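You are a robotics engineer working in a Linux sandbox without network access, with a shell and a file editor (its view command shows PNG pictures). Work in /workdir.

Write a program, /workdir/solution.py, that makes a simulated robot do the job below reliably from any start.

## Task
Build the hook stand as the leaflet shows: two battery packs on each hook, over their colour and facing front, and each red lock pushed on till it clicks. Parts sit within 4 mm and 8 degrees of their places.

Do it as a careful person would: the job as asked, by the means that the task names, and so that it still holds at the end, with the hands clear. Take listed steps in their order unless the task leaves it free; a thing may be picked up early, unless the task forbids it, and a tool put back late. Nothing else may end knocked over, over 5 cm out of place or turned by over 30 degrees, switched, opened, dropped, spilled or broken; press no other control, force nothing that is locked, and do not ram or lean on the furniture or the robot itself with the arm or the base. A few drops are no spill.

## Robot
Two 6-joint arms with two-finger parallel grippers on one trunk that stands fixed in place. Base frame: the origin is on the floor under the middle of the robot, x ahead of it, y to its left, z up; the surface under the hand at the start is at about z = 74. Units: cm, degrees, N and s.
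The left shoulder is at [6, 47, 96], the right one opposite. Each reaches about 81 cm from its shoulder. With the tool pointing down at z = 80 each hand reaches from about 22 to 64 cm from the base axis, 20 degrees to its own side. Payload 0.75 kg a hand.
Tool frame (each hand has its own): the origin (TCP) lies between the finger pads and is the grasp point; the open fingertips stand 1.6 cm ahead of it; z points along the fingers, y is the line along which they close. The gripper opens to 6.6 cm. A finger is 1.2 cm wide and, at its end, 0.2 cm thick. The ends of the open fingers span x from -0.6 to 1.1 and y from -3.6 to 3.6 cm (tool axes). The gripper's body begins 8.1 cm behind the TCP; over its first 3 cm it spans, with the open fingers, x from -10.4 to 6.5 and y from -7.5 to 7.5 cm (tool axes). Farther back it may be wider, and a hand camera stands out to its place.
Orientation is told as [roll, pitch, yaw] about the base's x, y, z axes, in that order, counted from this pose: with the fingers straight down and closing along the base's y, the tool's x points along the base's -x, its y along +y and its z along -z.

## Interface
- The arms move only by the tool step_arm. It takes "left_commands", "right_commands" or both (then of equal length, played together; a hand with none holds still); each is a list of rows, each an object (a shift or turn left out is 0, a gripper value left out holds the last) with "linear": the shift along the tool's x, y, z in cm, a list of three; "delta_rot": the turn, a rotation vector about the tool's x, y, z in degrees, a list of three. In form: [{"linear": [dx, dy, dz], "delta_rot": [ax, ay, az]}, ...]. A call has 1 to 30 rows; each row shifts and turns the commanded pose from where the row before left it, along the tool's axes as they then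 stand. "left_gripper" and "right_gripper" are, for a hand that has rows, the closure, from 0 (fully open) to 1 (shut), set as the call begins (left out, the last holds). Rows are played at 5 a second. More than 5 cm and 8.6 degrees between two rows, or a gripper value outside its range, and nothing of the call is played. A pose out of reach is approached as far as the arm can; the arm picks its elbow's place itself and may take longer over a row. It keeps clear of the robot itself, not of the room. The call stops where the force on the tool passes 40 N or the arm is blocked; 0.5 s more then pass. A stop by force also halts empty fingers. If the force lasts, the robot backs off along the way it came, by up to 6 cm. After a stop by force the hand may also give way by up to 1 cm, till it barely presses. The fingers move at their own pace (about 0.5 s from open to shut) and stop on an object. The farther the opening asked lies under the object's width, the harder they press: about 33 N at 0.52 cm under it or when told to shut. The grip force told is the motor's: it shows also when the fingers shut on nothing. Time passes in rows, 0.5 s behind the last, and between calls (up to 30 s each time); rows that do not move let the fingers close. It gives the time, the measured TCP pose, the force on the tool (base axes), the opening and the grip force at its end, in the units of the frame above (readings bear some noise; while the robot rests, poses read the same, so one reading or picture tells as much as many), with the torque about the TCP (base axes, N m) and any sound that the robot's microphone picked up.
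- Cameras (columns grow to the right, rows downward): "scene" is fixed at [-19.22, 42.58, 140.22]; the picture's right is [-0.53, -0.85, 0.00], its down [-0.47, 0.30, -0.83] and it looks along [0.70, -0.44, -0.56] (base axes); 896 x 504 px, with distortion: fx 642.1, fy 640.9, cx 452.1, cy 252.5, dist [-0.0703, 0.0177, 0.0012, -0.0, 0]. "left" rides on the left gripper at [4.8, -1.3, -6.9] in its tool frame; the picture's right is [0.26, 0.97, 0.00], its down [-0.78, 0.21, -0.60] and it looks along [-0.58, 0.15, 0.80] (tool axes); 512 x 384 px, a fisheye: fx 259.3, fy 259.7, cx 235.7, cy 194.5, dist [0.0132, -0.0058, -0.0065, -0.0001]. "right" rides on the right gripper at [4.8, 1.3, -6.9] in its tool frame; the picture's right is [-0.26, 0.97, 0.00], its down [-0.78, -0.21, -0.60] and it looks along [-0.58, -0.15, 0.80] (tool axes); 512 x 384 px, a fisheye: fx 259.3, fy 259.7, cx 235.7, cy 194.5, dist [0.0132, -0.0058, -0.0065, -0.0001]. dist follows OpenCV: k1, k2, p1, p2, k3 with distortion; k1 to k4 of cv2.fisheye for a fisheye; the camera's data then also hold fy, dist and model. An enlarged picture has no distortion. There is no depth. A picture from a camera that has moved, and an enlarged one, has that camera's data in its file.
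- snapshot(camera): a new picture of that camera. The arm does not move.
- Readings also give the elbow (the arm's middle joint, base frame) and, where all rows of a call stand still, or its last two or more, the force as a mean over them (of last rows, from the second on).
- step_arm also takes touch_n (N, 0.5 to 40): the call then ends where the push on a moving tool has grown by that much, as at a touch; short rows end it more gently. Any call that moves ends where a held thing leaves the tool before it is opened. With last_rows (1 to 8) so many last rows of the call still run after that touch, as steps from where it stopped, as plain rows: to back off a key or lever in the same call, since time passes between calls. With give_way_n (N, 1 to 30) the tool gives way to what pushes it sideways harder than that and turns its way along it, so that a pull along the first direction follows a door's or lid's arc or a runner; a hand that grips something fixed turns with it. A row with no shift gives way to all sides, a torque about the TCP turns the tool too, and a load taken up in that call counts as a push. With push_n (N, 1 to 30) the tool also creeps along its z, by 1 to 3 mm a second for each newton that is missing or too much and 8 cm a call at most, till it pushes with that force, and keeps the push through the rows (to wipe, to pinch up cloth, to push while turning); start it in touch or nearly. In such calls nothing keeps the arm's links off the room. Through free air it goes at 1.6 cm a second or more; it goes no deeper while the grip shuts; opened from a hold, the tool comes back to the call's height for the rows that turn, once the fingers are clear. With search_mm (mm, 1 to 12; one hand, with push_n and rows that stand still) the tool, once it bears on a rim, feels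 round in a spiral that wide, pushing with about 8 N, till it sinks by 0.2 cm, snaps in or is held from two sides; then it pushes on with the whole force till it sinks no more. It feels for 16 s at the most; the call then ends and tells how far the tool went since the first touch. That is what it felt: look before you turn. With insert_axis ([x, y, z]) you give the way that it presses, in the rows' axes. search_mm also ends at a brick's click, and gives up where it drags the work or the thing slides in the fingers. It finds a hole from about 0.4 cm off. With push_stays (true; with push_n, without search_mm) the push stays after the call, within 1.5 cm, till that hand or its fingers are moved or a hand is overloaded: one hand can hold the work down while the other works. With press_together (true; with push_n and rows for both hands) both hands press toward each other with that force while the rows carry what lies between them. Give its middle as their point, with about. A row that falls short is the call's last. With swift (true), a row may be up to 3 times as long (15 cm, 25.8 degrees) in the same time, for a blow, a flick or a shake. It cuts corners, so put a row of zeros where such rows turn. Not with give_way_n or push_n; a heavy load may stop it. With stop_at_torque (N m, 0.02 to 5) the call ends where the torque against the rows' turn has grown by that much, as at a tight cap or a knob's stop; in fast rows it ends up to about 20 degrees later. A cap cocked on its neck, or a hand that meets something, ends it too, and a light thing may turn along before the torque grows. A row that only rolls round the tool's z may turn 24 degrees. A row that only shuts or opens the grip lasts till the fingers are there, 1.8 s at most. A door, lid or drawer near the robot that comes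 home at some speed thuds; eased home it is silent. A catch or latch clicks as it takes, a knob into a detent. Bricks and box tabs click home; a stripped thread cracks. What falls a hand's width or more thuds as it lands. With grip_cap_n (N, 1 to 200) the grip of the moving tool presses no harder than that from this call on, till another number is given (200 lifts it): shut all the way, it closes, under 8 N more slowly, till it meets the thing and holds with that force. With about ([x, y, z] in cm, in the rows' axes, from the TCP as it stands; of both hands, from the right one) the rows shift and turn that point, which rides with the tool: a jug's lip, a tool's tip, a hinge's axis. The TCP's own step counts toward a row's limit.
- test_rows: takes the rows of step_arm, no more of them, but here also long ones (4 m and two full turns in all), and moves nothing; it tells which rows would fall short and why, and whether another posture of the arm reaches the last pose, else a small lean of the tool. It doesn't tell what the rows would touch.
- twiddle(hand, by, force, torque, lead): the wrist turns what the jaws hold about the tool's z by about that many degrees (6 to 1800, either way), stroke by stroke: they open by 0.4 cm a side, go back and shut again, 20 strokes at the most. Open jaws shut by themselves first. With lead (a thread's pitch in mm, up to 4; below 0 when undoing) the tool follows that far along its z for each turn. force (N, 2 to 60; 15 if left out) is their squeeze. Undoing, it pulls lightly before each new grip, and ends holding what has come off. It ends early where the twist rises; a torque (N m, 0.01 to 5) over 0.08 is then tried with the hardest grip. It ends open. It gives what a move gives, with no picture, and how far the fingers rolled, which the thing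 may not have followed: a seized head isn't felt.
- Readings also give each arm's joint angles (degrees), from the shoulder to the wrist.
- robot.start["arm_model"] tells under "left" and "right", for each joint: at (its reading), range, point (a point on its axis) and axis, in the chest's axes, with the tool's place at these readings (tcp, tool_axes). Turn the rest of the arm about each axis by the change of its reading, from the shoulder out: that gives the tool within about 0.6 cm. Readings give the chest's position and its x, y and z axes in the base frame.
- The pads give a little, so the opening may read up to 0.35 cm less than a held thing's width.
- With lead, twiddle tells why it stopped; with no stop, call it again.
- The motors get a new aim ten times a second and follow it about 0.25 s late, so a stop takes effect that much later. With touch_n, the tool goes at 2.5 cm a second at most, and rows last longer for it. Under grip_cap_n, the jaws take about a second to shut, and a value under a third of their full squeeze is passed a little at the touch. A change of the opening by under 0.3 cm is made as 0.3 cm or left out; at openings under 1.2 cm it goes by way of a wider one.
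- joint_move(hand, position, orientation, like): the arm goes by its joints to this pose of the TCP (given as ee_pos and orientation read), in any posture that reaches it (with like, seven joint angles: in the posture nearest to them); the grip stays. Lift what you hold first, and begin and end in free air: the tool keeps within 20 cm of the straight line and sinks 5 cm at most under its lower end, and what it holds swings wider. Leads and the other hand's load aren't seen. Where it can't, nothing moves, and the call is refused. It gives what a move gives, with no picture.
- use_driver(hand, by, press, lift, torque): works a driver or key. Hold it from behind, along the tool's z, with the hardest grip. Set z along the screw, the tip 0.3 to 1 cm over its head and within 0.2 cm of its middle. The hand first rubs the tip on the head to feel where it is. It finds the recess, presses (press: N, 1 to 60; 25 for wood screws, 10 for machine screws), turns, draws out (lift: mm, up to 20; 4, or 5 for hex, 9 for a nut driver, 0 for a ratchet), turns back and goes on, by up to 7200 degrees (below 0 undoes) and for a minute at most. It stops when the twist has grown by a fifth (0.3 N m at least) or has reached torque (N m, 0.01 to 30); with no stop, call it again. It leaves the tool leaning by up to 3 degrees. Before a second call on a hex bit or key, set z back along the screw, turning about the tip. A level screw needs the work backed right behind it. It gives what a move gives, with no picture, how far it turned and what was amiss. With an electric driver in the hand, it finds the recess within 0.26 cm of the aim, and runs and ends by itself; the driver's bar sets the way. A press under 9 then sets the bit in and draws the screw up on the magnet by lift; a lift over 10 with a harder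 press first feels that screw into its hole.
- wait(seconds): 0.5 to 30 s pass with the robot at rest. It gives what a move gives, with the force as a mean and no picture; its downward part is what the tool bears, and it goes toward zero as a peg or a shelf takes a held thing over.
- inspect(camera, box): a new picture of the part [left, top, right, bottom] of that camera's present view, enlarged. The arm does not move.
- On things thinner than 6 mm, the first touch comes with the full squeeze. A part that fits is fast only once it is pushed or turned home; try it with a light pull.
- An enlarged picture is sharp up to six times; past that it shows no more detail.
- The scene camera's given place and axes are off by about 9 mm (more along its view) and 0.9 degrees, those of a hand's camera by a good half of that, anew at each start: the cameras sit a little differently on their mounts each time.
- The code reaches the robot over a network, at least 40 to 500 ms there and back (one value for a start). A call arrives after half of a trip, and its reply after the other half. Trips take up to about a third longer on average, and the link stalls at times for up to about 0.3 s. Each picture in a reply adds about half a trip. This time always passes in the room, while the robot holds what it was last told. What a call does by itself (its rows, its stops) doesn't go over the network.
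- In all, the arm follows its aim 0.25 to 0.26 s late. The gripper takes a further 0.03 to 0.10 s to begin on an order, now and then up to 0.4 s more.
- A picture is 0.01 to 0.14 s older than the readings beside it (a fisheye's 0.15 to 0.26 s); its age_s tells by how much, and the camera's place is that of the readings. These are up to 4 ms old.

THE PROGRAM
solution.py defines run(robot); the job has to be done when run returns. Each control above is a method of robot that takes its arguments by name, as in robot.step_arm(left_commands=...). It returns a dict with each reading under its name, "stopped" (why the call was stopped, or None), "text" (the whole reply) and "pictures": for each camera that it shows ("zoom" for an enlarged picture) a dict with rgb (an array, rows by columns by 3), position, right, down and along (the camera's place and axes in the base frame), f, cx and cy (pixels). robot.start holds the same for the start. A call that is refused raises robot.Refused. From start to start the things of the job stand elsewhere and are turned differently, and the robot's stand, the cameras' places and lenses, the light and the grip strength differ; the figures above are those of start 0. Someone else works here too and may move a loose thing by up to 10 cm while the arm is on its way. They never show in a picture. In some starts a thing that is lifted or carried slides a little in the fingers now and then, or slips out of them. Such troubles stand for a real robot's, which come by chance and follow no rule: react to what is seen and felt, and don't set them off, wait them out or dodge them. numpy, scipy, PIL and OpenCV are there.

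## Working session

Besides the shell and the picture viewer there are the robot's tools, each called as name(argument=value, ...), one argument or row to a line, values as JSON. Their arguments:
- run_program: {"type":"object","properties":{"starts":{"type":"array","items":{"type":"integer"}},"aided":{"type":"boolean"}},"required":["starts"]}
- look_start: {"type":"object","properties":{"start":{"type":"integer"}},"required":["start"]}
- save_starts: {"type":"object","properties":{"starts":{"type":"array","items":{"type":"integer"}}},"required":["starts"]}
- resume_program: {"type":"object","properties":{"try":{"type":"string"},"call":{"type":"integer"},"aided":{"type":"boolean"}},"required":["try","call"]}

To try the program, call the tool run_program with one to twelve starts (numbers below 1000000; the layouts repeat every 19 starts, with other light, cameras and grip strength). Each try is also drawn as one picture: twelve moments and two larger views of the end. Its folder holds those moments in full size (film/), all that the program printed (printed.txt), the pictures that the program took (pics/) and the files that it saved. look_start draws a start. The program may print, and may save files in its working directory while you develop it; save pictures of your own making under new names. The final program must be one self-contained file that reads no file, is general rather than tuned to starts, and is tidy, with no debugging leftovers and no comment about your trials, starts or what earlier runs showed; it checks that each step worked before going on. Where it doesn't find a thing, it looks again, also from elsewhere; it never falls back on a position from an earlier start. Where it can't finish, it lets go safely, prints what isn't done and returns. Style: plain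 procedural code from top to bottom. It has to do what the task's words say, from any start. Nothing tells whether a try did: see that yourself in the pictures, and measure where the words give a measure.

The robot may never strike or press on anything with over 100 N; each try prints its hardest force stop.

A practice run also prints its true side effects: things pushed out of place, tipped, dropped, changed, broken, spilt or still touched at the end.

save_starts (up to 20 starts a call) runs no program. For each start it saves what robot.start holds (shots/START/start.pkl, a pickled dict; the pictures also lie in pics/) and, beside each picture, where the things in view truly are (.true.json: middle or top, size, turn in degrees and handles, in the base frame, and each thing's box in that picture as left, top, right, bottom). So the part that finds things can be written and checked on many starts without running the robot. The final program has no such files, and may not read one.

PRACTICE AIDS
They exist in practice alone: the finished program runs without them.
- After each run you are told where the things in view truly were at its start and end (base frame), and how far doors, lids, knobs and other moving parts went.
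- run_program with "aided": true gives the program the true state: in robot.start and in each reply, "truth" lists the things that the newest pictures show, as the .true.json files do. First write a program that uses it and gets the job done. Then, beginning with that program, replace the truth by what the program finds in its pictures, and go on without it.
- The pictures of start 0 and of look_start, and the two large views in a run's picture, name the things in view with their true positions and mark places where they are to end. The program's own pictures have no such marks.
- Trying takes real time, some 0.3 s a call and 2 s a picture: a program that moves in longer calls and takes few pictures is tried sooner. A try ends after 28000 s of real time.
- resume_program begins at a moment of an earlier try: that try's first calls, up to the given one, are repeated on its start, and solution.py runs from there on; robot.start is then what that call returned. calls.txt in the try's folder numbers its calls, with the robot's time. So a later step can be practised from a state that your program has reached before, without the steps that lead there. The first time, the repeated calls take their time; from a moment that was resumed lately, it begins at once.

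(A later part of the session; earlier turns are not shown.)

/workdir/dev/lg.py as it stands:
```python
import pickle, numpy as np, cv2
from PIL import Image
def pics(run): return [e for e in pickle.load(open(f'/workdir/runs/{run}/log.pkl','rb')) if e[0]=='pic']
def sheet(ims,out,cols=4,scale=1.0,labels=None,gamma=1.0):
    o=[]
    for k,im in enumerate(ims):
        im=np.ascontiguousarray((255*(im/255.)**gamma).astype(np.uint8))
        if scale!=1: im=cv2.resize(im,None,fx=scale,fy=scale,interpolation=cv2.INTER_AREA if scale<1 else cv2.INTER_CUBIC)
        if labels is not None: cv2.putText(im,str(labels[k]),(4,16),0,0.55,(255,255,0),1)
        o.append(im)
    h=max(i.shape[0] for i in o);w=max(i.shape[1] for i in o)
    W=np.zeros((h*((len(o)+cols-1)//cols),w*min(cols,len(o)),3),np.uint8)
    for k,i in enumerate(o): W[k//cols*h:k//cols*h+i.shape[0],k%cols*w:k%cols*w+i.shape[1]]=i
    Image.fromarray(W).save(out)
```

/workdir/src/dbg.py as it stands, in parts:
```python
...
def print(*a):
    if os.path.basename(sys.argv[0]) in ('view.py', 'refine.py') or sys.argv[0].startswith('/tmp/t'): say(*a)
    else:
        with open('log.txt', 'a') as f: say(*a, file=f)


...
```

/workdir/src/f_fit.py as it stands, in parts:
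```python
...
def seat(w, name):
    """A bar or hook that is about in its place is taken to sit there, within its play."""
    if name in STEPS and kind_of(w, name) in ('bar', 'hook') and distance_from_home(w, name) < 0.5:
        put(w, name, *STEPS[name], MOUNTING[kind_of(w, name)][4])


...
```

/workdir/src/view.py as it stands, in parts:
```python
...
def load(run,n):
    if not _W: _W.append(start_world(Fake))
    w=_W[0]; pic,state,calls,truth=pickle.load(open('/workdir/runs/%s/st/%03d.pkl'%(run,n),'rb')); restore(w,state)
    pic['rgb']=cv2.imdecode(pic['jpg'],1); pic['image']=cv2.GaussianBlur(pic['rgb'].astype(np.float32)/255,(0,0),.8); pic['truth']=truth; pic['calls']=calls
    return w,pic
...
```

run_program(
  starts=[21,24,36,34,30,33],
  aided=true,
)

```text
start 21: the program ran to its end; ended at 1512 s after 999 calls; force stops 0; side effects: none; picture: runs/020_start21/film.png
truly, at the start (base frame, cm): notched crossbar middle [40.8, 0.0, 76.3], turned -90.0 degrees; display hook middle [60.3, -22.2, 79.5], turned -90.0 degrees; battery pack middle [64.3, 39.5, 79.5], turned -90.0 degrees; battery pack middle [53.3, 22.3, 79.5], turned -90.0 degrees; display hook middle [60.3, -28.0, 79.5], turned -90.0 degrees; battery pack middle [64.3, 30.9, 79.5], turned -90.0 degrees; battery pack middle [42.3, 39.5, 79.5], turned -90.0 degrees; display hook middle [60.3, -33.8, 79.5], turned -90.0 degrees; battery pack middle [53.3, 30.9, 79.5], turned -90.0 degrees; battery pack middle [42.3, 22.3, 79.5], turned -90.0 degrees; display hook middle [60.3, -39.6, 79.5], turned -90.0 degrees; battery pack middle [64.3, 22.3, 79.5], turned -90.0 degrees; battery pack middle [53.3, 39.5, 79.5], turned -90.0 degrees; stop lock middle [47.3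, -22.2, 75.7], turned -90.0 degrees; stop lock middle [47.3, -28.0, 75.7], turned -90.0 degrees; stop lock middle [47.3, -33.8, 75.7], turned -90.0 degrees
truly, at the end (base frame, cm): notched crossbar middle [61.0, -0.1, 90.9], turned -91.0 degrees; display hook middle [57.2, 11.1, 90.9], turned -91.0 degrees; battery pack middle [55.9, 11.1, 86.4], turned -91.0 degrees; battery pack middle [58.3, 11.0, 86.4], turned -91.0 degrees; display hook middle [57.1, 3.8, 90.9], turned -91.0 degrees; battery pack middle [55.7, 3.8, 86.4], turned -91.0 degrees; battery pack middle [58.1, 3.8, 86.4], turned -91.0 degrees; display hook middle [56.9, -3.6, 90.9], turned -91.0 degrees; battery pack middle [55.5, -3.6, 86.4], turned -91.0 degrees; battery pack middle [57.9, -3.6, 86.4], turned -91.0 degrees; display hook middle [56.7, -11.2, 90.9], turned -91.0 degrees; battery pack middle [55.4, -11.1, 86.4], turned -91.0 degrees; battery pack middle [57.8, -11.2, 86.4], turned -91.0 degrees; stop lock middle [52.5, 11.2, 90.2], turned -91.0 degrees; stop lock middle [52.3, 3.9, 90.2], turned -91.0 degrees; stop lock middle [52.1, -3.5, 90.2], turned -91.0 degrees
failed [] [c999 p497 1359s cpu146] 143 MB

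start 24: the program ran to its end; ended at 1769 s after 1017 calls; force stops 0; side effects: hk lock0 is still touched; picture: runs/020_start24/film.png
truly, at the start (base frame, cm): notched crossbar middle [40.8, 5.0, 76.3], turned -90.0 degrees; display hook middle [60.3, -17.2, 79.5], turned -90.0 degrees; battery pack middle [64.3, 44.5, 79.5], turned -90.0 degrees; battery pack middle [53.3, 27.3, 79.5], turned -90.0 degrees; display hook middle [60.3, -23.0, 79.5], turned -90.0 degrees; battery pack middle [64.3, 35.9, 79.5], turned -90.0 degrees; battery pack middle [42.3, 44.5, 79.5], turned -90.0 degrees; display hook middle [60.3, -28.8, 79.5], turned -90.0 degrees; battery pack middle [53.3, 35.9, 79.5], turned -90.0 degrees; battery pack middle [42.3, 27.3, 79.5], turned -90.0 degrees; display hook middle [60.3, -34.6, 79.5], turned -90.0 degrees; battery pack middle [64.3, 27.3, 79.5], turned -90.0 degrees; battery pack middle [53.3, 44.5, 79.5], turned -90.0 degrees; stop lock middle [47.3, -17.2, 75.7], turned -90.0 degrees; stop lock middle [47.3, -23.0, 75.7], turned -90.0 degrees; stop lock middle [47.3, -28.8, 75.7], turned -90.0 degrees
truly, at the end (base frame, cm): notched crossbar middle [61.6, 4.7, 90.9], turned -93.0 degrees; display hook middle [58.1, 15.9, 90.9], turned -93.0 degrees; battery pack middle [56.7, 16.0, 86.4], turned -93.0 degrees; battery pack middle [59.1, 15.9, 86.4], turned -93.0 degrees; display hook middle [57.7, 8.7, 90.9], turned -93.0 degrees; battery pack middle [56.4, 8.7, 86.4], turned -93.0 degrees; battery pack middle [58.8, 8.6, 86.4], turned -93.0 degrees; display hook middle [57.3, 1.3, 90.9], turned -93.0 degrees; battery pack middle [55.9, 1.4, 86.4], turned -93.0 degrees; battery pack middle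 [58.4, 1.3, 86.4], turned -93.0 degrees; display hook middle [56.9, -6.0, 90.9], turned -93.0 degrees; battery pack middle [55.5, -5.9, 86.4], turned -93.0 degrees; battery pack middle [57.9, -6.1, 86.4], turned -93.0 degrees; stop lock middle [50.6, 16.2, 90.1], turned 82.0 degrees; stop lock middle [47.4, -23.0, 75.7], turned -90.0 degrees; stop lock middle [47.4, -28.8, 75.7], turned -90.0 degrees
STUCK lock 1

start 36: the program ran to its end; ended at 1355 s after 806 calls; force stops 0; side effects: hk lock1 is still touched; picture: runs/020_start36/film.png
truly, at the start (base frame, cm): notched crossbar middle [30.8, 0.0, 76.3], turned -90.0 degrees; display hook middle [50.3, -22.2, 79.5], turned -90.0 degrees; battery pack middle [54.3, 39.5, 79.5], turned -90.0 degrees; battery pack middle [43.3, 22.3, 79.5], turned -90.0 degrees; display hook middle [50.3, -28.0, 79.5], turned -90.0 degrees; battery pack middle [54.3, 30.9, 79.5], turned -90.0 degrees; battery pack middle [32.3, 39.5, 79.5], turned -90.0 degrees; display hook middle [50.3, -33.8, 79.5], turned -90.0 degrees; battery pack middle [43.3, 30.9, 79.5], turned -90.0 degrees; battery pack middle [32.3, 22.3, 79.5], turned -90.0 degrees; display hook middle [50.3, -39.6, 79.5], turned -90.0 degrees; battery pack middle [54.3, 22.3, 79.5], turned -90.0 degrees; battery pack middle [43.3, 39.5, 79.5], turned -90.0 degrees; stop lock middle [37.3, -22.2, 75.7], turned -90.0 degrees; stop lock middle [37.3, -28.0, 75.7], turned -90.0 degrees; stop lock middle [37.3, -33.8, 75.7], turned -90.0 degrees
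truly, at the end (base frame, cm): notched crossbar middle [50.3, 0.1, 90.9], turned -90.0 degrees; display hook middle [46.2, 11.2, 90.9], turned -90.0 degrees; battery pack middle [44.8, 11.2, 86.4], turned -90.0 degrees; battery pack middle [47.4, 11.2, 86.4], turned -90.0 degrees; display hook middle [46.2, 3.8, 90.9], turned -90.0 degrees; battery pack middle [44.9, 3.8, 86.4], turned -90.0 degrees; battery pack middle [47.3, 3.8, 86.4], turned -90.0 degrees; display hook middle [46.3, -3.6, 90.9], turned -90.0 degrees; battery pack middle [44.9, -3.6, 86.4], turned -90.0 degrees; battery pack middle [47.2, -3.6, 86.4], turned -90.0 degrees; display hook middle [46.3, -11.0, 90.9], turned -90.0 degrees; battery pack middle [44.9, -11.0, 86.4], turned -90.0 degrees; battery pack middle [47.3, -11.0, 86.4], turned -90.0 degrees; stop lock middle [45.6, -23.0, 75.7], turned -92.0 degrees; stop lock middle [38.9, 3.8, 90.2], turned -91.0 degrees; stop lock middle [37.3, -33.8, 75.7], turned -90.0 degrees
STUCK lock 2

start 34: the program ran to its end; ended at 1281 s after 866 calls; force stops 0; side effects: hk lock1 is still touched; picture: runs/020_start34/film.png
truly, at the start (base frame, cm): notched crossbar middle [30.8, 5.0, 76.3], turned -90.0 degrees; display hook middle [50.3, -17.2, 79.5], turned -90.0 degrees; battery pack middle [54.3, 44.5, 79.5], turned -90.0 degrees; battery pack middle [43.3, 27.3, 79.5], turned -90.0 degrees; display hook middle [50.3, -23.0, 79.5], turned -90.0 degrees; battery pack middle [54.3, 35.9, 79.5], turned -90.0 degrees; battery pack middle [32.3, 44.5, 79.5], turned -90.0 degrees; display hook middle [50.3, -28.8, 79.5], turned -90.0 degrees; battery pack middle [43.3, 35.9, 79.5], turned -90.0 degrees; battery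 pack middle [32.3, 27.3, 79.5], turned -90.0 degrees; display hook middle [50.3, -34.6, 79.5], turned -90.0 degrees; battery pack middle [54.3, 27.3, 79.5], turned -90.0 degrees; battery pack middle [43.3, 44.5, 79.5], turned -90.0 degrees; stop lock middle [37.3, -17.2, 75.7], turned -90.0 degrees; stop lock middle [37.3, -23.0, 75.7], turned -90.0 degrees; stop lock middle [37.3, -28.8, 75.7], turned -90.0 degrees
truly, at the end (base frame, cm): notched crossbar middle [51.8, 4.3, 90.9], turned -93.0 degrees; display hook middle [48.4, 15.5, 90.9], turned -93.0 degrees; battery pack middle [47.1, 15.5, 86.4], turned -93.0 degrees; battery pack middle [49.5, 15.4, 86.4], turned -93.0 degrees; display hook middle [47.9, 8.3, 90.9], turned -94.0 degrees; battery pack middle [46.5, 8.4, 86.4], turned -93.0 degrees; battery pack middle [49.0, 8.2, 86.4], turned -93.0 degrees; display hook middle [47.5, 0.8, 90.9], turned -93.0 degrees; battery pack middle [46.2, 0.9, 86.4], turned -93.0 degrees; battery pack middle [48.7, 0.7, 86.4], turned -93.0 degrees; display hook middle [47.0, -6.5, 90.9], turned -93.0 degrees; battery pack middle [45.7, -6.4, 86.4], turned -93.0 degrees; battery pack middle [48.1, -6.6, 86.4], turned -93.0 degrees; stop lock middle [43.4, 15.8, 90.2], turned -93.0 degrees; stop lock middle [40.4, 8.8, 90.2], turned -95.0 degrees; stop lock middle [37.3, -28.8, 75.7], turned -90.0 degrees
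STUCK lock 2

start 30: the program crashed; ended at 1524 s after 813 calls; force stops 0; side effects: hk lock0 is still touched; picture: runs/020_start30/film.png
truly, at the start (base frame, cm): notched crossbar middle [30.8, -5.0, 76.3], turned -90.0 degrees; display hook middle [50.3, -27.2, 79.5], turned -90.0 degrees; battery pack middle [54.3, 34.5, 79.5], turned -90.0 degrees; battery pack middle [43.3, 17.3, 79.5], turned -90.0 degrees; display hook middle [50.3, -33.0, 79.5], turned -90.0 degrees; battery pack middle [54.3, 25.9, 79.5], turned -90.0 degrees; battery pack middle [32.3, 34.5, 79.5], turned -90.0 degrees; display hook middle [50.3, -38.8, 79.5], turned -90.0 degrees; battery pack middle [43.3, 25.9, 79.5], turned -90.0 degrees; battery pack middle [32.3, 17.3, 79.5], turned -90.0 degrees; display hook middle [50.3, -44.6, 79.5], turned -90.0 degrees; battery pack middle [54.3, 17.3, 79.5], turned -90.0 degrees; battery pack middle [43.3, 34.5, 79.5], turned -90.0 degrees; stop lock middle [37.3, -27.2, 75.7], turned -90.0 degrees; stop lock middle [37.3, -33.0, 75.7], turned -90.0 degrees; stop lock middle [37.3, -38.8, 75.7], turned -90.0 degrees
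truly, at the end (base frame, cm): notched crossbar middle [51.1, -5.1, 90.9], turned -92.0 degrees; display hook middle [47.4, 6.0, 90.9], turned -92.0 degrees; battery pack middle [46.2, 6.0, 86.4], turned -92.0 degrees; battery pack middle [48.5, 5.9, 86.4], turned -92.0 degrees; display hook middle [47.2, -1.2, 90.9], turned -92.0 degrees; battery pack middle [45.8, -1.2, 86.4], turned -92.0 degrees; battery pack middle [48.3, -1.2, 86.4], turned -92.0 degrees; display hook middle [46.9, -8.7, 90.9], turned -92.0 degrees; battery pack middle [45.6, -8.7, 86.4], turned -92.0 degrees; battery pack middle [47.9, -8.8, 86.4], turned -92.0 degrees; display hook middle [46.7, -16.2, 90.9], turned -92.0 degrees; battery pack middle [45.2, -16.1, 86.4], turned -92.0 degrees; battery pack middle [47.8, -16.2, 86.4], turned -92.0 degrees; stop lock middle [42.7, 6.1, 90.2], turned -91.0 degrees; stop lock middle [37.4, -33.0, 75.7], turned -90.0 degrees; stop lock middle [37.4, -38.8, 75.7], turned -90.0 degrees
Traceback (most recent call last):
  File "solution.py", line 1658, in run
    mount(w, name); checkpoint(w, name); break
    ~~~~~^^^^^^^^^
  File "solution.py", line 1488, in mount
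    click_home(w, name)
    ~~~~~~~~~~^^^^^^^^^
  File "solution.py", line 1460, in click_home
    rest(w, helper)
    ~~~~^^^^^^^^^^^
  File "solution.py", line 828, in rest
    travel(w, hand, REST)
    ~~~~~~^^^^^^^^^^^^^^^
  File "solution.py", line 823, in travel
    play(w, hand, find_way(w, hand, q), still=4, **options)
                  ~~~~~~~~^^^^^^^^^^^^
  File "solution.py", line 815, in find_way
    raise Setback('the %s arm finds no free way' % hand)
<run_path>.Setback: the right arm finds no free way

During handling of the above exception, another exception occurred:

Traceback (most recent call last):
  File "solution.py", line 1664, in run
    if not held_by(w, h): rest(w, h)
                          ~~~~^^^^^^
  File "solution.py", line 828, in rest
    travel(w, hand, REST)
    ~~~~~~^^^^^^^^^^^^^^^
  File "solution.py", line 823, in travel
    play(w, hand, find_way(w, hand, q), still=4, **options)
                  ~~~~~~~~^^^^^^^^^^^^
  File "solution.py", line 815, in find_way
    raise Setback('the %s arm finds no free way' % hand)
<run_path>.Setback: the right arm finds no free way

start 33: the program ran to its end; ended at 1645 s after 899 calls; force stops 0; side effects: none; picture: runs/020_start33/film.png
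truly, at the start (base frame, cm): notched crossbar middle [30.8, -10.0, 76.3], turned -90.0 degrees; display hook middle [50.3, -32.2, 79.5], turned -90.0 degrees; battery pack middle [54.3, 29.5, 79.5], turned -90.0 degrees; battery pack middle [43.3, 12.3, 79.5], turned -90.0 degrees; display hook middle [50.3, -38.0, 79.5], turned -90.0 degrees; battery pack middle [54.3, 20.9, 79.5], turned -90.0 degrees; battery pack middle [32.3, 29.5, 79.5], turned -90.0 degrees; display hook middle [50.3, -43.8, 79.5], turned -90.0 degrees; battery pack middle [43.3, 20.9, 79.5], turned -90.0 degrees; battery pack middle [32.3, 12.3, 79.5], turned -90.0 degrees; display hook middle [50.3, -49.6, 79.5], turned -90.0 degrees; battery pack middle [54.3, 12.3, 79.5], turned -90.0 degrees; battery pack middle [43.3, 29.5, 79.5], turned -90.0 degrees; stop lock middle [37.3, -32.2, 75.7], turned -90.0 degrees; stop lock middle [37.3, -38.0, 75.7], turned -90.0 degrees; stop lock middle [37.3, -43.8, 75.7], turned -90.0 degrees
truly, at the end (base frame, cm): notched crossbar middle [50.6, -10.0, 90.9], turned 90.0 degrees; display hook middle [46.5, 1.2, 90.9], turned -90.0 degrees; battery pack middle [45.3, 1.2, 86.4], turned -90.0 degrees; battery pack middle [47.5, 1.2, 86.4], turned -90.0 degrees; display hook middle [46.5, -6.3, 90.9], turned -90.0 degrees; battery pack middle [45.1, -6.3, 86.4], turned -90.0 degrees; battery pack middle [34.0, 16.8, 76.4], turned -69.0 degrees; display hook middle [46.5, -13.6, 90.9], turned -90.0 degrees; battery pack middle [43.5, 20.7, 79.5], turned -90.0 degrees; battery pack middle [47.5, -13.6, 86.4], turned -90.0 degrees; display hook middle [46.5, -21.1, 90.9], turned -90.0 degrees; battery pack middle [45.2, -21.1, 86.4], turned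 -90.0 degrees; battery pack middle [47.5, -21.1, 86.4], turned -90.0 degrees; stop lock middle [41.8, 1.2, 90.2], turned -90.0 degrees; stop lock middle [41.8, -6.3, 90.2], turned -90.0 degrees; stop lock middle [41.8, -13.6, 90.2], turned -90.0 degrees
failed ['orange pack 1', 'purple pack 2'] [c899 p439 1319s cpu104] 142 MB
```

```bash
cd /workdir
cd runs; for n in 21 24 36; do echo "#### $n"; grep -c jump 020_start$n/log.txt; sed -n '/== green pack 2/,$p' 020_start$n/log.txt | grep -v "^\[{" | cut -c1-170 | grep -v "stops so far: .'\] \[" | head -60; done
```

```text
#### 21
1
== green pack 2 [c735 p385 926s cpu117]
plan lock 1 2.5 r pt[-0.1,0,0] z[0.6,0,-0.8] y[0,1,0] width 2.01 [c735 p385 926s cpu117]
plan lock 1 0.9 r pt[-0.1,0,0] z[0.6,0,-0.8] y[0,1,0] width 1.67 [c752 p392 942s cpu118]
entered [-0.2  -0.06  0.09]
placed [-0.23 -0.15  0.18 -0.08 -0.07  0.02]
   push False 10 [-8.91 -1.09 -0.15] [ 0.05  0.02 -0.01] [-1.3   0.23  0.79]
   push False 13 [-6.46  6.41 -1.36] [ 0.09 -0.07 -0.01] [-0.98 -0.11  0.59]
   push False 16 [-9.2  5.2 -1.1] [ 0.12 -0.08  0.03] [-1.2   0.03  0.9 ]
   push False 19 [-8.83  7.46 -1.15] [ 0.22 -0.08  0.19] [-1.12  0.07  0.56]
   push False 22 [-9.97  8.06 -1.68] [ 0.75 -0.48  0.26] [-1.3  -0.08  0.74]
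   [call 780 step_arm] stopped in row 4 (right hand): the arm was blocked; the commanded pose is now the measured one ['stops so far: 1', 'stopped in row 4 (right hand): 
SETBACK the right arm stopped: stopped in row 4 (right hand): the arm was blocked; the commanded pose is now the measured one [c784 p407 998s cpu123] [2.01, 1.67]
== setback lock 1 [c784 p407 998s cpu123]
plan lock 1 0.9 r pt[-0.1,0,0] z[0.6,0.6,-0.6] y[0,0.7,0.7] width 1.67 [c785 p408 999s cpu123]
   jump stand p409 [-0.02  0.01 -1.3   0.44 -0.04 -0.02] 0.89
entered [-0.22  0.14 -0.03]
placed [-0.18 -0.09 -0.14 -0.06 -0.04  0.03]
   push True 10 [-7.55  3.91  0.45] [ 0.03  0.02 -0.08] [-0.68  0.79 15.19]
   push True 13 [-11.53  -0.64  -0.29] [ 0.05 -0.05 -0.09] [-0.55  0.82 14.73]
   push True 16 [-7.11  7.44 -1.24] [ 0.1  -0.08  0.12] [-0.78  0.46 14.14]
   push True 19 [-14.93  -0.11   0.61] [ 0.21 -0.09  0.18] [-0.52  0.41 14.49]
final [ 0.7   0.59 -0.06  0.02 -0.05  0.11] 0.99
== lock 1 [c825 p425 1083s cpu128]
plan lock 2 1.9 r pt[-0.1,0,0] z[0.6,0,-0.8] y[0,1,0] width 3.47 [c825 p425 1083s cpu128]
plan lock 2 0.1 r pt[-0.1,0,0] z[0.6,0,-0.8] y[0,1,0] width 1.67 [c840 p432 1097s cpu129]
entered [-0.04  0.01  0.04]
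placed [ 0.37  0.35  0.16 -0.05 -0.01  0.02]
   push True 10 [-9.19 -0.95  0.07] [ 0.08  0.04 -0.02] [-0.23  0.02 16.99]
   push True 13 [-7.22  4.24 -0.68] [ 0.09 -0.1  -0.04] [-0.42  0.02 16.72]
   push True 16 [-6.62  7.12 -0.09] [ 0.12 -0.09  0.04] [ 0.08  0.06 16.52]
   push True 19 [-15.52  -0.15   1.21] [ 0.15 -0.14  0.02] [-0.14  0.   16.54]
   push True 22 [-17.32  -0.17   0.96] [ 0.24 -0.09  0.06] [-0.17  0.64 16.54]
final [ 1.83  0.38 -0.    0.07 -0.03  0.06] 0.97
== lock 2 [c882 p449 1176s cpu135]
plan lock 3 1.6 r pt[-0.1,0,0] z[0.2,0,-1] y[0,1,0] width 3.47 [c882 p449 1176s cpu135]
plan lock 3 0.2 r pt[-0.1,0,0] z[0.2,0,-1] y[0,1,0] width 1.67 [c897 p456 1189s cpu136]
entered [-0.03  0.02 -0.04]
placed [-0.04  0.11  0.15 -0.06  0.06  0.02]
   push True 10 [-11.4   -2.47  -0.64] [ 0.07 -0.07  0.15] [-0.17  0.51 14.22]
   push True 13 [-4.91  5.05  0.21] [ 0.08 -0.09  0.14] [-0.55  0.57 14.46]
   push True 16 [-7.02  4.62  0.21] [ 0.1  -0.14  0.15] [-0.4   0.89 14.41]
   push True 19 [-6.88  6.38  0.37] [ 0.11 -0.16  0.16] [-0.47  1.07 14.25]
   push True 22 [-14.94   1.69   1.36] [ 0.12 -0.23 -0.13] [-0.44  0.72 14.52]
   push True 25 [-20.39  -0.63  -1.7 ] [ 0.23 -0.27  0.15] [-0.29  0.66 14.66]
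final [ 0.43  0.53  0.5   0.08 -0.02  0.17] 0.97
== lock 3 [c940 p473 1268s cpu141]
plan lock 4 1.7 r pt[-0.1,0,0] z[-0.2,0,-1] y[0,1,0] width 3.47 [c940 p473 1268s cpu141]
plan lock 4 0.5 r pt[-0.1,0,0] z[-0.2,0,-1] y[0,1,0] width 1.67 [c956 p480 1283s cpu142]
entered [-0.05  0.02  0.  ]
placed [ 0.13 -0.32  0.55 -0.1   0.06  0.05]
   push True 10 [-2.17  2.74  0.1 ] [ 0.04 -0.08 -0.01] [ 1.34 -2.73 15.99]
   push True 13 [-3.18  2.45  0.01] [ 0.06 -0.08 -0.01] [ 1.59 -2.42 15.83]
   push True 16 [-5.84  2.86 -0.77] [ 0.08 -0.11 -0.  ] [ 1.12 -2.18 16.1 ]
   push True 19 [-9.22  2.19 -0.75] [ 0.11 -0.14  0.02] [ 1.15 -1.97 16.18]
   push True 22 [-10.52   2.69  -0.64] [ 0.12 -0.21  0.05] [ 0.9  -1.69 16.14]
   push True 25 [-12.31   3.53  -0.03] [ 0.24 -0.25  0.06] [ 1.12 -1.77 16.52]
final [ 0.4   0.25  0.1   0.07 -0.13  0.03] 0.98
== lock 4 [c998 p497 1357s cpu146]
#### 24
6
== green pack 2 [c855 p449 1132s cpu117]
plan lock 1 5.8 r pt[-0.1,0,0] z[0.7,0,-0.7] y[0,1,0] width 6.55 [c855 p449 1133s cpu117]
plan lock 1 2.1 r pt[-0.1,0,0] z[0.7,0,-0.7] y[0,1,0] width 1.66 [c872 p456 1149s cpu118]
entered [ 0.13 -0.04  0.01]
placed [ 0.21 -0.14 -0.24 -0.07  0.03  0.01]
   push False 10 [-8.79 -0.88  0.3 ] [ 0.04 -0.03 -0.08] [-1.3   0.01  0.34]
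   push False 13 [-11.73  -1.91  -0.08] [ 0.07 -0.05 -0.05] [-1.84  0.16  0.13]
   push False 16 [-12.44   0.42  -0.38] [ 0.17 -0.14 -0.07] [-1.18  0.4   0.47]
   push False 19 [-12.79   2.27  -1.15] [ 0.3  -0.21  0.  ] [-1.48 -0.03  0.49]
   [call 902 step_arm] stopped in row 4 (right hand): the arm was blocked; the commanded pose is now the measured one ['stops so far: 1', 'stopped in row 4 (right hand): 
SETBACK the right arm stopped: stopped in row 4 (right hand): the arm was blocked; the commanded pose is now the measured one [c906 p471 1213s cpu123] [1.98, 1.66]
== setback lock 1 [c906 p471 1213s cpu123]
plan lock 1 2.1 r pt[-0.1,0,0] z[0.7,0.7,0] y[0,0,1] width 1.66 [c907 p472 1214s cpu123]
   jump stand p473 [-0.03 -0.01 -1.28  0.47 -0.   -0.  ] 0.94
entered [ 0.04 -0.01 -0.05]
placed [ 0.16  0.21 -0.15 -0.06  0.11 -0.02]
   push False 10 [-9.09 -0.04  0.29] [ 0.07 -0.04 -0.05] [-2.12 -0.06  0.58]
   push False 13 [-10.08   0.47  -0.22] [ 0.09 -0.06 -0.06] [-2.04  0.05  0.43]
   push False 16 [-12.6   -0.02  -0.18] [ 0.12 -0.08 -0.08] [-1.72  0.13  0.39]
   push False 19 [-14.9   -1.36   0.39] [ 0.27 -0.16  0.06] [-1.9   0.19  0.18]
   [call 934 step_arm] stopped in row 5 (right hand): the arm was blocked; the commanded pose is now the measured one ['stops so far: 2', 'stopped in row 5 (right hand): 
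SETBACK the right arm stopped: stopped in row 5 (right hand): the arm was blocked; the commanded pose is now the measured one [c938 p487 1266s cpu127] [1.98, 1.66]
== setback lock 1 [c938 p487 1266s cpu127]
plan lock 1 12.1 r pt[-0.1,0,0] z[0.7,0.7,0] y[0,0,1] > l pt[0,0,0] z[0,-1,0] y[1,0,0] @[36,17,86] width 1.66 [c939 p488 1267s cpu128]
   jump stand p489 [-0.    0.01 -1.57  0.66 -0.11  0.  ] 0.95
plan lock 1 1.7 l pt[0,0,0] z[0,-1,0] y[1,0,0] width 1.92 [c960 p497 1305s cpu129]
entered [-0.96 -0.05 -0.11]
entered [-0.95 -0.14 -0.13]
entered [-0.94 -0.15 -0.12]
entered [-0.98 -0.29 -0.11]
SETBACK the lock 1 does not go onto the hook 1 [c1015 p536 1399s cpu141] [1.92, 3.46]
== setback lock 1 [c1015 p536 1399s cpu141]
#### 36
3
== green pack 2 [c691 p376 919s cpu102]
plan lock 1 1.7 r pt[-0.1,0,0] z[0.4,0,-0.9] y[0,1,0] width 6.55 [c691 p376 919s cpu103]
SETBACK the lock 1 is not where it was thought to be [c696 p378 926s cpu104] [1.99, 3.47]
== setback lock 1 [c696 p378 926s cpu104]
plan lock 1 1.7 r pt[-0.1,0,0] z[0.4,0,-0.9] y[0,1,0] width 3.47 [c699 p379 931s cpu104]
SETBACK the lock 1 is not where it was thought to be [c704 p381 936s cpu105] [1.99, 3.47]
== setback lock 1 [c704 p381 936s cpu105]
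plan lock 1 1.7 r pt[-0.1,0,0] z[0.4,0,-0.9] y[0,1,0] width 3.47 [c707 p382 940s cpu105]
SETBACK the lock 1 is not where it was thought to be [c712 p384 945s cpu107] [1.99, 3.47]
== setback lock 1 [c712 p384 945s cpu107]
plan lock 2 1.5 r pt[-0.1,0,0] z[0.2,0,-1] y[0,1,0] width 3.47 [c715 p385 950s cpu107]
plan lock 2 0.2 r pt[-0.1,0,0] z[0.2,0,-1] y[0,1,0] width 1.68 [c730 p392 966s cpu108]
entered [ 0.01 -0.04 -0.  ]
placed [-0.14  0.3   0.34 -0.07  0.04  0.05]
SETBACK the left arm finds no free way [c753 p407 1008s cpu114] [0.0, 1.68]
== setback lock 2 [c753 p407 1008s cpu114]
plan lock 2 0.2 r pt[-0.1,0,0] z[0.2,0.4,-0.9] y[0,0.9,0.4] width 1.68 [c755 p408 1013s cpu114]
entered [-0.2   0.08 -0.01]
placed [ 0.05 -0.01  0.3  -0.07  0.04 -0.  ]
SETBACK the left arm finds no free way [c779 p423 1056s cpu119] [0.0, 1.68]
== setback lock 2 [c779 p423 1056s cpu119]
plan lock 2 0.3 r pt[-0.1,0,0] z[0.2,0.4,-0.9] y[0,0.9,0.4] width 1.68 [c781 p424 1060s cpu120]
entered [ 0.05 -0.05  0.02]
placed [-0.11  0.13  0.18 -0.07  0.01  0.05]
SETBACK the left arm finds no free way [c804 p439 1097s cpu126] [0.0, 1.68]
== setback lock 2 [c804 p439 1097s cpu126]
```

```bash
cd /workdir/runs; for n in 21 24 36 34 30 33; do echo "#### $n"; sed  '/== green pack 2/,$d' 020_start$n/log.txt | grep -v "^\[{" | grep -i "jump\|setback\|call" | grep -v "^==" | cut -c1-170 ; done; sed -n '/== teal pack 1/,/== purple pack 1/p' 020_start33/log.txt | cut -c1-200; cd ..; python src/slides.py 020_start21 020_start24 020_start30 020_start33 020_start34 020_start36 | cut -c1-150 | head -40
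```

```text
#### 21
#### 24
   jump stand p26 [ 0.01 -0.   -0.28  0.28 -0.21  0.  ] 0.96
   jump hook 2 p118 [ 1.06 -1.49 -0.54 -0.05 -0.1   0.17] 0.83
SETBACK the right arm cannot go straight there [c238 p120 305s cpu25] [2.13, 0.29]
   jump hook 3 p163 [-16.86   4.74   3.02   0.16   0.58  -0.49] 0.77
   jump orange pack 2 p361 [-0.05 -1.94 -0.15  0.12  0.01 -0.  ] 0.98
#### 36
   jump stand p45 [-0.    0.16  0.22  0.01 -0.06 -0.05] 0.93
   jump hook 3 p90 [-3.56  0.    0.14  0.08  0.15 -0.35] 0.86
   jump stand p286 [-0.    0.   -0.1  -0.04 -0.01 -0.  ] 0.96
#### 34
   jump hook 1 p51 [-12.9   -4.57  -2.63  -0.15   0.     0.55] 0.78
#### 30
   jump stand p14 [-0.    0.    0.02 -0.27 -0.01 -0.01] 0.77
SETBACK the hook 2 is not where it was thought to be [c136 p61 188s cpu22] [6.59, 2.09]
   jump hook 2 p65 [ 0.32 -0.49  0.05 -0.    0.05 -0.12] 0.77
   jump stand p361 [-0.   -0.    0.76 -0.14  0.17  0.  ] 0.85
#### 33
   [call 341 step_arm] stopped in row 7 (left hand): the held thing left the tool; the commanded pose is now the measured one ['stopped in row 7 (left hand): the held thi
SETBACK the left arm stopped: stopped in row 7 (left hand): the held thing left the tool; the commanded pose is now the measured one [c342 p169 466s cpu42] [2.06, 2.09]
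   jump purple pack 1 p171 [-0.39 -3.06  0.25 -0.29 -0.03 -0.  ] 0.92
   jump teal pack 2 p249 [ 0.02 -1.91 -0.05  0.16 -0.05 -0.01] 0.98
   [call 595 step_arm] stopped in row 2 (left hand): the held thing left the tool; the commanded pose is now the measured one ['stopped in row 2 (left hand): the held thi
SETBACK the left arm stopped: stopped in row 2 (left hand): the held thing left the tool; the commanded pose is now the measured one [c596 p305 821s cpu75] [1.54, 6.55]
== teal pack 1 [c322 p162 442s cpu41]
plan orange pack 1 4.8 l pt[0,0,3.4] z[0.7,0,-0.7] y[0,1,0] width 6.58 [c322 p162 442s cpu41]
plan orange pack 1 3.5 l pt[0,0,3.4] z[0.7,0,-0.7] y[0,1,0] width 5.57 [c340 p169 464s cpu42]
   [call 341 step_arm] stopped in row 7 (left hand): the held thing left the tool; the commanded pose is now the measured one ['stopped in row 7 (left hand): the held thing left the tool; the commande
SETBACK the left arm stopped: stopped in row 7 (left hand): the held thing left the tool; the commanded pose is now the measured one [c342 p169 466s cpu42] [2.06, 2.09]
== setback orange pack 1 [c342 p169 466s cpu42]
[{'name': 'battery pack', 'centre': [54.3, 29.5, 79.5], 'size': [5.6, 1.7, 9.5], 'yaw': -90.0, 'tilt': 0, 'foot_top_z': [74.8, 84.3]}, {'name': 'battery pack', 'centre': [47.2, 1.2, 86.4], 'size': [5.
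plan purple pack 1 5.9 l pt[0,0,3.4] z[-0.5,0,-0.9] y[0,1,0] > r pt[0,0,0] z[1,0,-0.3] y[0,1,0] @[27,1,84] width 0.00 [c344 p170 471s cpu44]
   jump purple pack 1 p171 [-0.39 -3.06  0.25 -0.29 -0.03 -0.  ] 0.92
plan purple pack 1 5.9 l pt[0,0,3.4] z[-0.5,0,-0.9] y[0,1,0] > r pt[0,0,0] z[1,0,-0.3] y[0,1,0] @[27,1,84] width 5.57 [c359 p177 492s cpu45]
plan purple pack 1 1.1 r pt[0,0,0] z[1,0,-0.3] y[0,1,0] width 5.57 [c380 p186 525s cpu46]
entered [-0.03  0.    0.  ]
placed [-0.15 -0.15  0.21 -0.04  0.06  0.02]
final [ 0.08  0.04  0.41 -0.06  0.04 -0.01] 0.95
== purple pack 1 [c414 p207 572s cpu50]
## 020_start21 497
p356 green pack 2 moved in tool [-0.46  0.02 -0.02] w0.20
p479 lock 4 far [ 47.36 -39.46  79.03] [52.1, -3.5, 90.2] w1.67
p480 lock 4 far [ 47.36 -39.46  79.03] [52.1, -3.5, 90.2] w1.67
p481 lock 4 far [ 48.35 -10.5   89.78] [52.1, -3.5, 90.2] w1.67
p482 lock 4 far [ 48.35 -10.5   89.78] [52.1, -3.5, 90.2] w1.67
p483 lock 4 far [ 48.35 -10.5   89.78] [52.1, -3.5, 90.2] w1.67
p484 lock 4 far [ 49.36 -11.09  90.06] [52.1, -3.5, 90.2] w1.67
p485 lock 4 far [ 49.36 -11.09  90.06] [52.1, -3.5, 90.2] w1.67
p486 lock 4 far [ 49.36 -11.09  90.06] [52.1, -3.5, 90.2] w1.67
p487 lock 4 far [ 50.22 -10.96  90.18] [52.1, -3.5, 90.2] w1.67
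p488 lock 4 far [ 50.22 -10.96  90.18] [52.1, -3.5, 90.2] w1.67
p489 lock 4 far [ 50.22 -10.96  90.18] [52.1, -3.5, 90.2] w1.67
p490 lock 4 far [ 51.41 -10.93  90.08] [52.1, -3.5, 90.2] w1.67
p491 lock 4 far [ 51.41 -10.93  90.08] [52.1, -3.5, 90.2] w1.67
p492 lock 4 far [ 51.41 -10.93  90.08] [52.1, -3.5, 90.2] w1.67
p493 lock 4 far [ 51.75 -10.88  90.18] [52.1, -3.5, 90.2] w1.67
p494 lock 4 far [ 51.75 -10.88  90.18] [52.1, -3.5, 90.2] w1.67
p495 lock 4 far [ 51.75 -10.88  90.18] [52.1, -3.5, 90.2] w1.67
## 020_start24 537
p17 crossbar moved in tool [ 0.1   0.25 -0.31] w0.94
p69 hook 1 moved in tool [ 0.34  0.08 -0.15] w0.31
p122 hook 2 moved in tool [-0.2  -0.28 -0.28] w0.31
## 020_start30 427
## 020_start33 439
p421 lock 4 far [ 37.17 -49.69  78.97] [41.7, -13.6, 90.2] w1.68
p422 lock 4 far [ 37.17 -49.69  78.97] [41.7, -13.6, 90.2] w1.68
p423 lock 4 far [ 37.87 -20.99  90.35] [41.7, -13.6, 90.2] w1.68
p424 lock 4 far [ 37.87 -20.99  90.35] [41.7, -13.6, 90.2] w1.68
p425 lock 4 far [ 37.87 -20.99  90.35] [41.7, -13.6, 90.2] w1.68
p426 lock 4 far [ 38.97 -21.08  89.96] [41.7, -13.6, 90.2] w1.68
p427 lock 4 far [ 38.97 -21.08  89.96] [41.7, -13.6, 90.2] w1.68
p428 lock 4 far [ 38.97 -21.08  89.96] [41.7, -13.6, 90.2] w1.68
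p429 lock 4 far [ 40.05 -21.    90.15] [41.7, -13.6, 90.2] w1.68
p430 lock 4 far [ 40.05 -21.    90.15] [41.7, -13.6, 90.2] w1.68
p431 lock 4 far [ 40.05 -21.    90.15] [41.7, -13.6, 90.2] w1.68
p432 lock 4 far [ 41.16 -20.88  90.2 ] [41.7, -13.6, 90.2] w1.68
p433 lock 4 far [ 41.16 -20.88  90.2 ] [41.7, -13.6, 90.2] w1.68
p434 lock 4 far [ 41.16 -20.88  90.2 ] [41.7, -13.6, 90.2] w1.68
p435 lock 4 far [ 41.47 -20.9   90.15] [41.7, -13.6, 90.2] w1.68
```

```bash
cd /workdir; sed -n '332,342p;586,597p' runs/020_start33/calls.txt | cut -c1-200; cat > /tmp/t6.py <<'EOF'
import pickle,numpy as np
np.set_printoptions(precision=2,suppress=True,linewidth=200)
E=pickle.load(open('/workdir/runs/020_start33/events.pkl','rb'))
R=[a[0] for n,a,k in E if n=='take_readings']
for i,r in enumerate(R):
    if r.get('stopped'):
        for s in R[i-6:i+2]: print(s['clock'],s['left_ee_pos'],s['left_gripper_width'],s['left_gripper_force'],s['left_contact_force'],s.get('heard'),s['stopped'])
        print()
EOF
python /tmp/t6.py | cut -c1-160; python src/view.py 020_start33 fit 0.6 4 167 168 169 304 305 | cut -c1-200
```

```text
332 606.5 s inspect
333 609.0 s step_arm
334 609.4 s inspect
335 612.8 s step_arm
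336 615.2 s step_arm
337 617.1 s step_arm
338 619.0 s step_arm
339 619.4 s inspect
340 620.0 s inspect
341 623.3 s step_arm
342 624.4 s joint_move
586 1055.9 s inspect
587 1058.4 s step_arm
588 1058.8 s inspect
589 1059.4 s inspect
590 1061.9 s step_arm
591 1062.3 s inspect
592 1065.5 s step_arm
593 1068.0 s step_arm
594 1070.0 s step_arm
595 1072.1 s step_arm
596 1073.2 s joint_move
597 1077.1 s step_arm
605.5 [29.93, 28.95, 85.27] 6.58 0.1 [-1.7, 1.4, 1.1] None None
609.0 [31.38, 28.98, 83.81] 6.58 0.1 [-1.4, 1.6, 1.0] None None
612.8 [31.44, 28.93, 83.74] 5.57 9.5 [-0.3, 1.1, 0.7] None None
615.2 [31.46, 28.94, 84.95] 5.57 9.0 [0.1, 0.0, -3.4] None None
617.1 [31.41, 28.87, 86.0] 5.57 9.5 [0.5, 0.7, -2.4] None None
619.0 [31.48, 28.8, 87.29] 5.57 9.5 [0.2, 0.5, -2.2] None None
623.3 [36.97, 11.24, 94.4] 3.77 0.0 [-1.3, 2.1, -0.3] None stopped in row 7 (left hand): the held thing left the tool; the commanded pose is now the measured on
624.4 [37.06, 11.1, 94.52] 2.06 0.1 [0.8, -2.5, -0.1] None None

1055.0 [44.98, 20.81, 88.29] 6.58 0.2 [0.6, -1.1, 0.3] None None
1058.4 [44.33, 20.71, 85.81] 6.58 0.0 [0.5, -0.2, 0.8] None None
1061.9 [43.62, 20.79, 83.68] 6.58 0.1 [1.3, -0.2, 1.8] None None
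1065.5 [43.58, 20.77, 83.59] 5.57 6.8 [-0.5, 0.6, 1.9] None None
1068.0 [43.53, 20.76, 84.72] 5.57 6.6 [-0.3, 0.2, -3.6] None None
1070.0 [43.66, 20.68, 85.73] 5.54 5.6 [-0.5, -0.4, -2.4] None None
1072.1 [43.84, 20.52, 86.31] 3.33 0.1 [0.5, 0.2, 1.1] None stopped in row 2 (left hand): the held thing left the tool; the commanded pose is now the measured on
1073.2 [43.84, 20.6, 86.32] 1.54 0.0 [-0.7, -1.1, 0.2] None None

167 kit 17 0.90 (0.0,0.01,s0); orange1 113 0.95 (0.1,0.04,s0); green1 22 0.97 (0.0,0.01,s0); purple2 29 0.99 (0.1,0.01,s0); orange2 14 0.97 (0.0,0.00,s0); teal2 9 0.95 (0.0,0.01,s0)
168 kit 12 0.95 (0.0,0.04,s0); orange1 117 0.95 (0.4,0.06,s0); green1 14 0.94 (0.0,0.03,s0); purple2 14 0.98 (0.1,0.03,s0)
169 kit 50 0.91 (0.1,0.04,s3); purple1 28 0.99 (0.1,0.01,s0); orange1 15 0.97 (0.2,0.02,s0); green1 43 0.99 (0.1,0.01,s0); purple2 44 0.99 (0.0,0.01,s0); teal2 19 0.99 (0.0,0.00,s0)
304 kit 78 0.91 (0.1,0.03,s2); stand 39 0.95 (0.0,0.01,s0); crossbar 18 0.94 (0.0,0.01,s0); hook1 63 0.74 (0.2,0.01,s0); hook2 29 0.79 (0.3,0.01,s0); teal1 29 0.94 (0.0,0.00,s0); purple2 41 0.99 (0.1,
305 purple2 56 0.97 (0.1,0.02,s0); green2 14 0.99 (0.2,0.03,s0)
```

View /tmp/a.png

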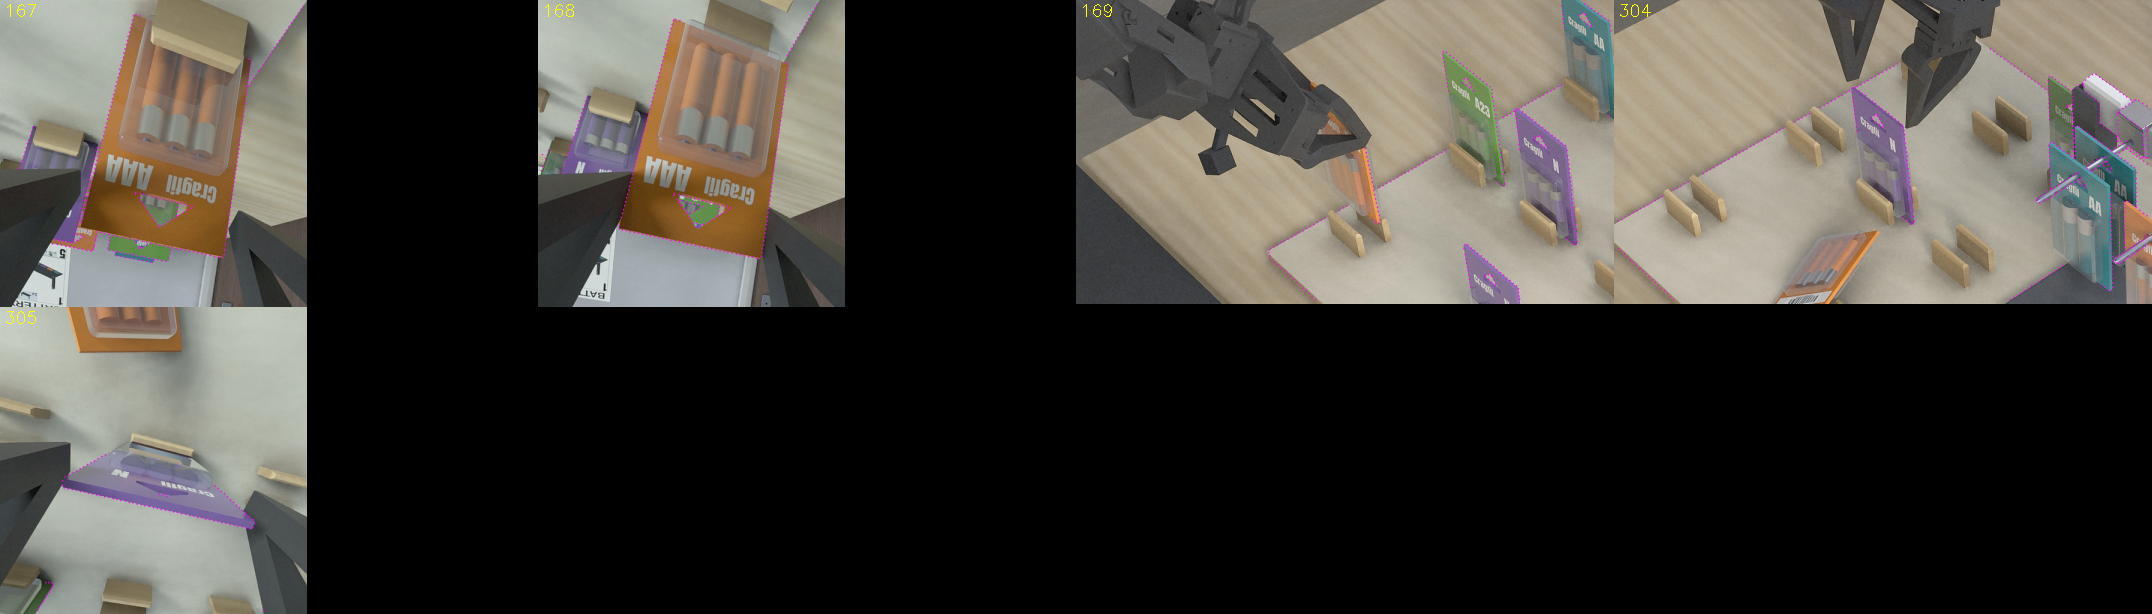

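```bash
cd /workdir; cat > /tmp/t7.py <<'EOF'
import pickle,glob,collections
C=collections.Counter(); L=collections.Counter()
for f in sorted(glob.glob('/workdir/runs/020_*/st/*.pkl'))[::5]:
    t=pickle.load(open(f,'rb'))[3] or []
    L[len(t)]+=1
    for x in t: C[x['name']]+=1
print(C,L)
EOF
python /tmp/t7.py; python src/view.py 020_start21 none 0.7 4 387 393 394 395 396 397 425 448 >/dev/null
```

```text
Counter({'battery pack': 4488, 'display hook': 2244, 'stop lock': 1683, 'notched crossbar': 561}) Counter({16: 561})
```

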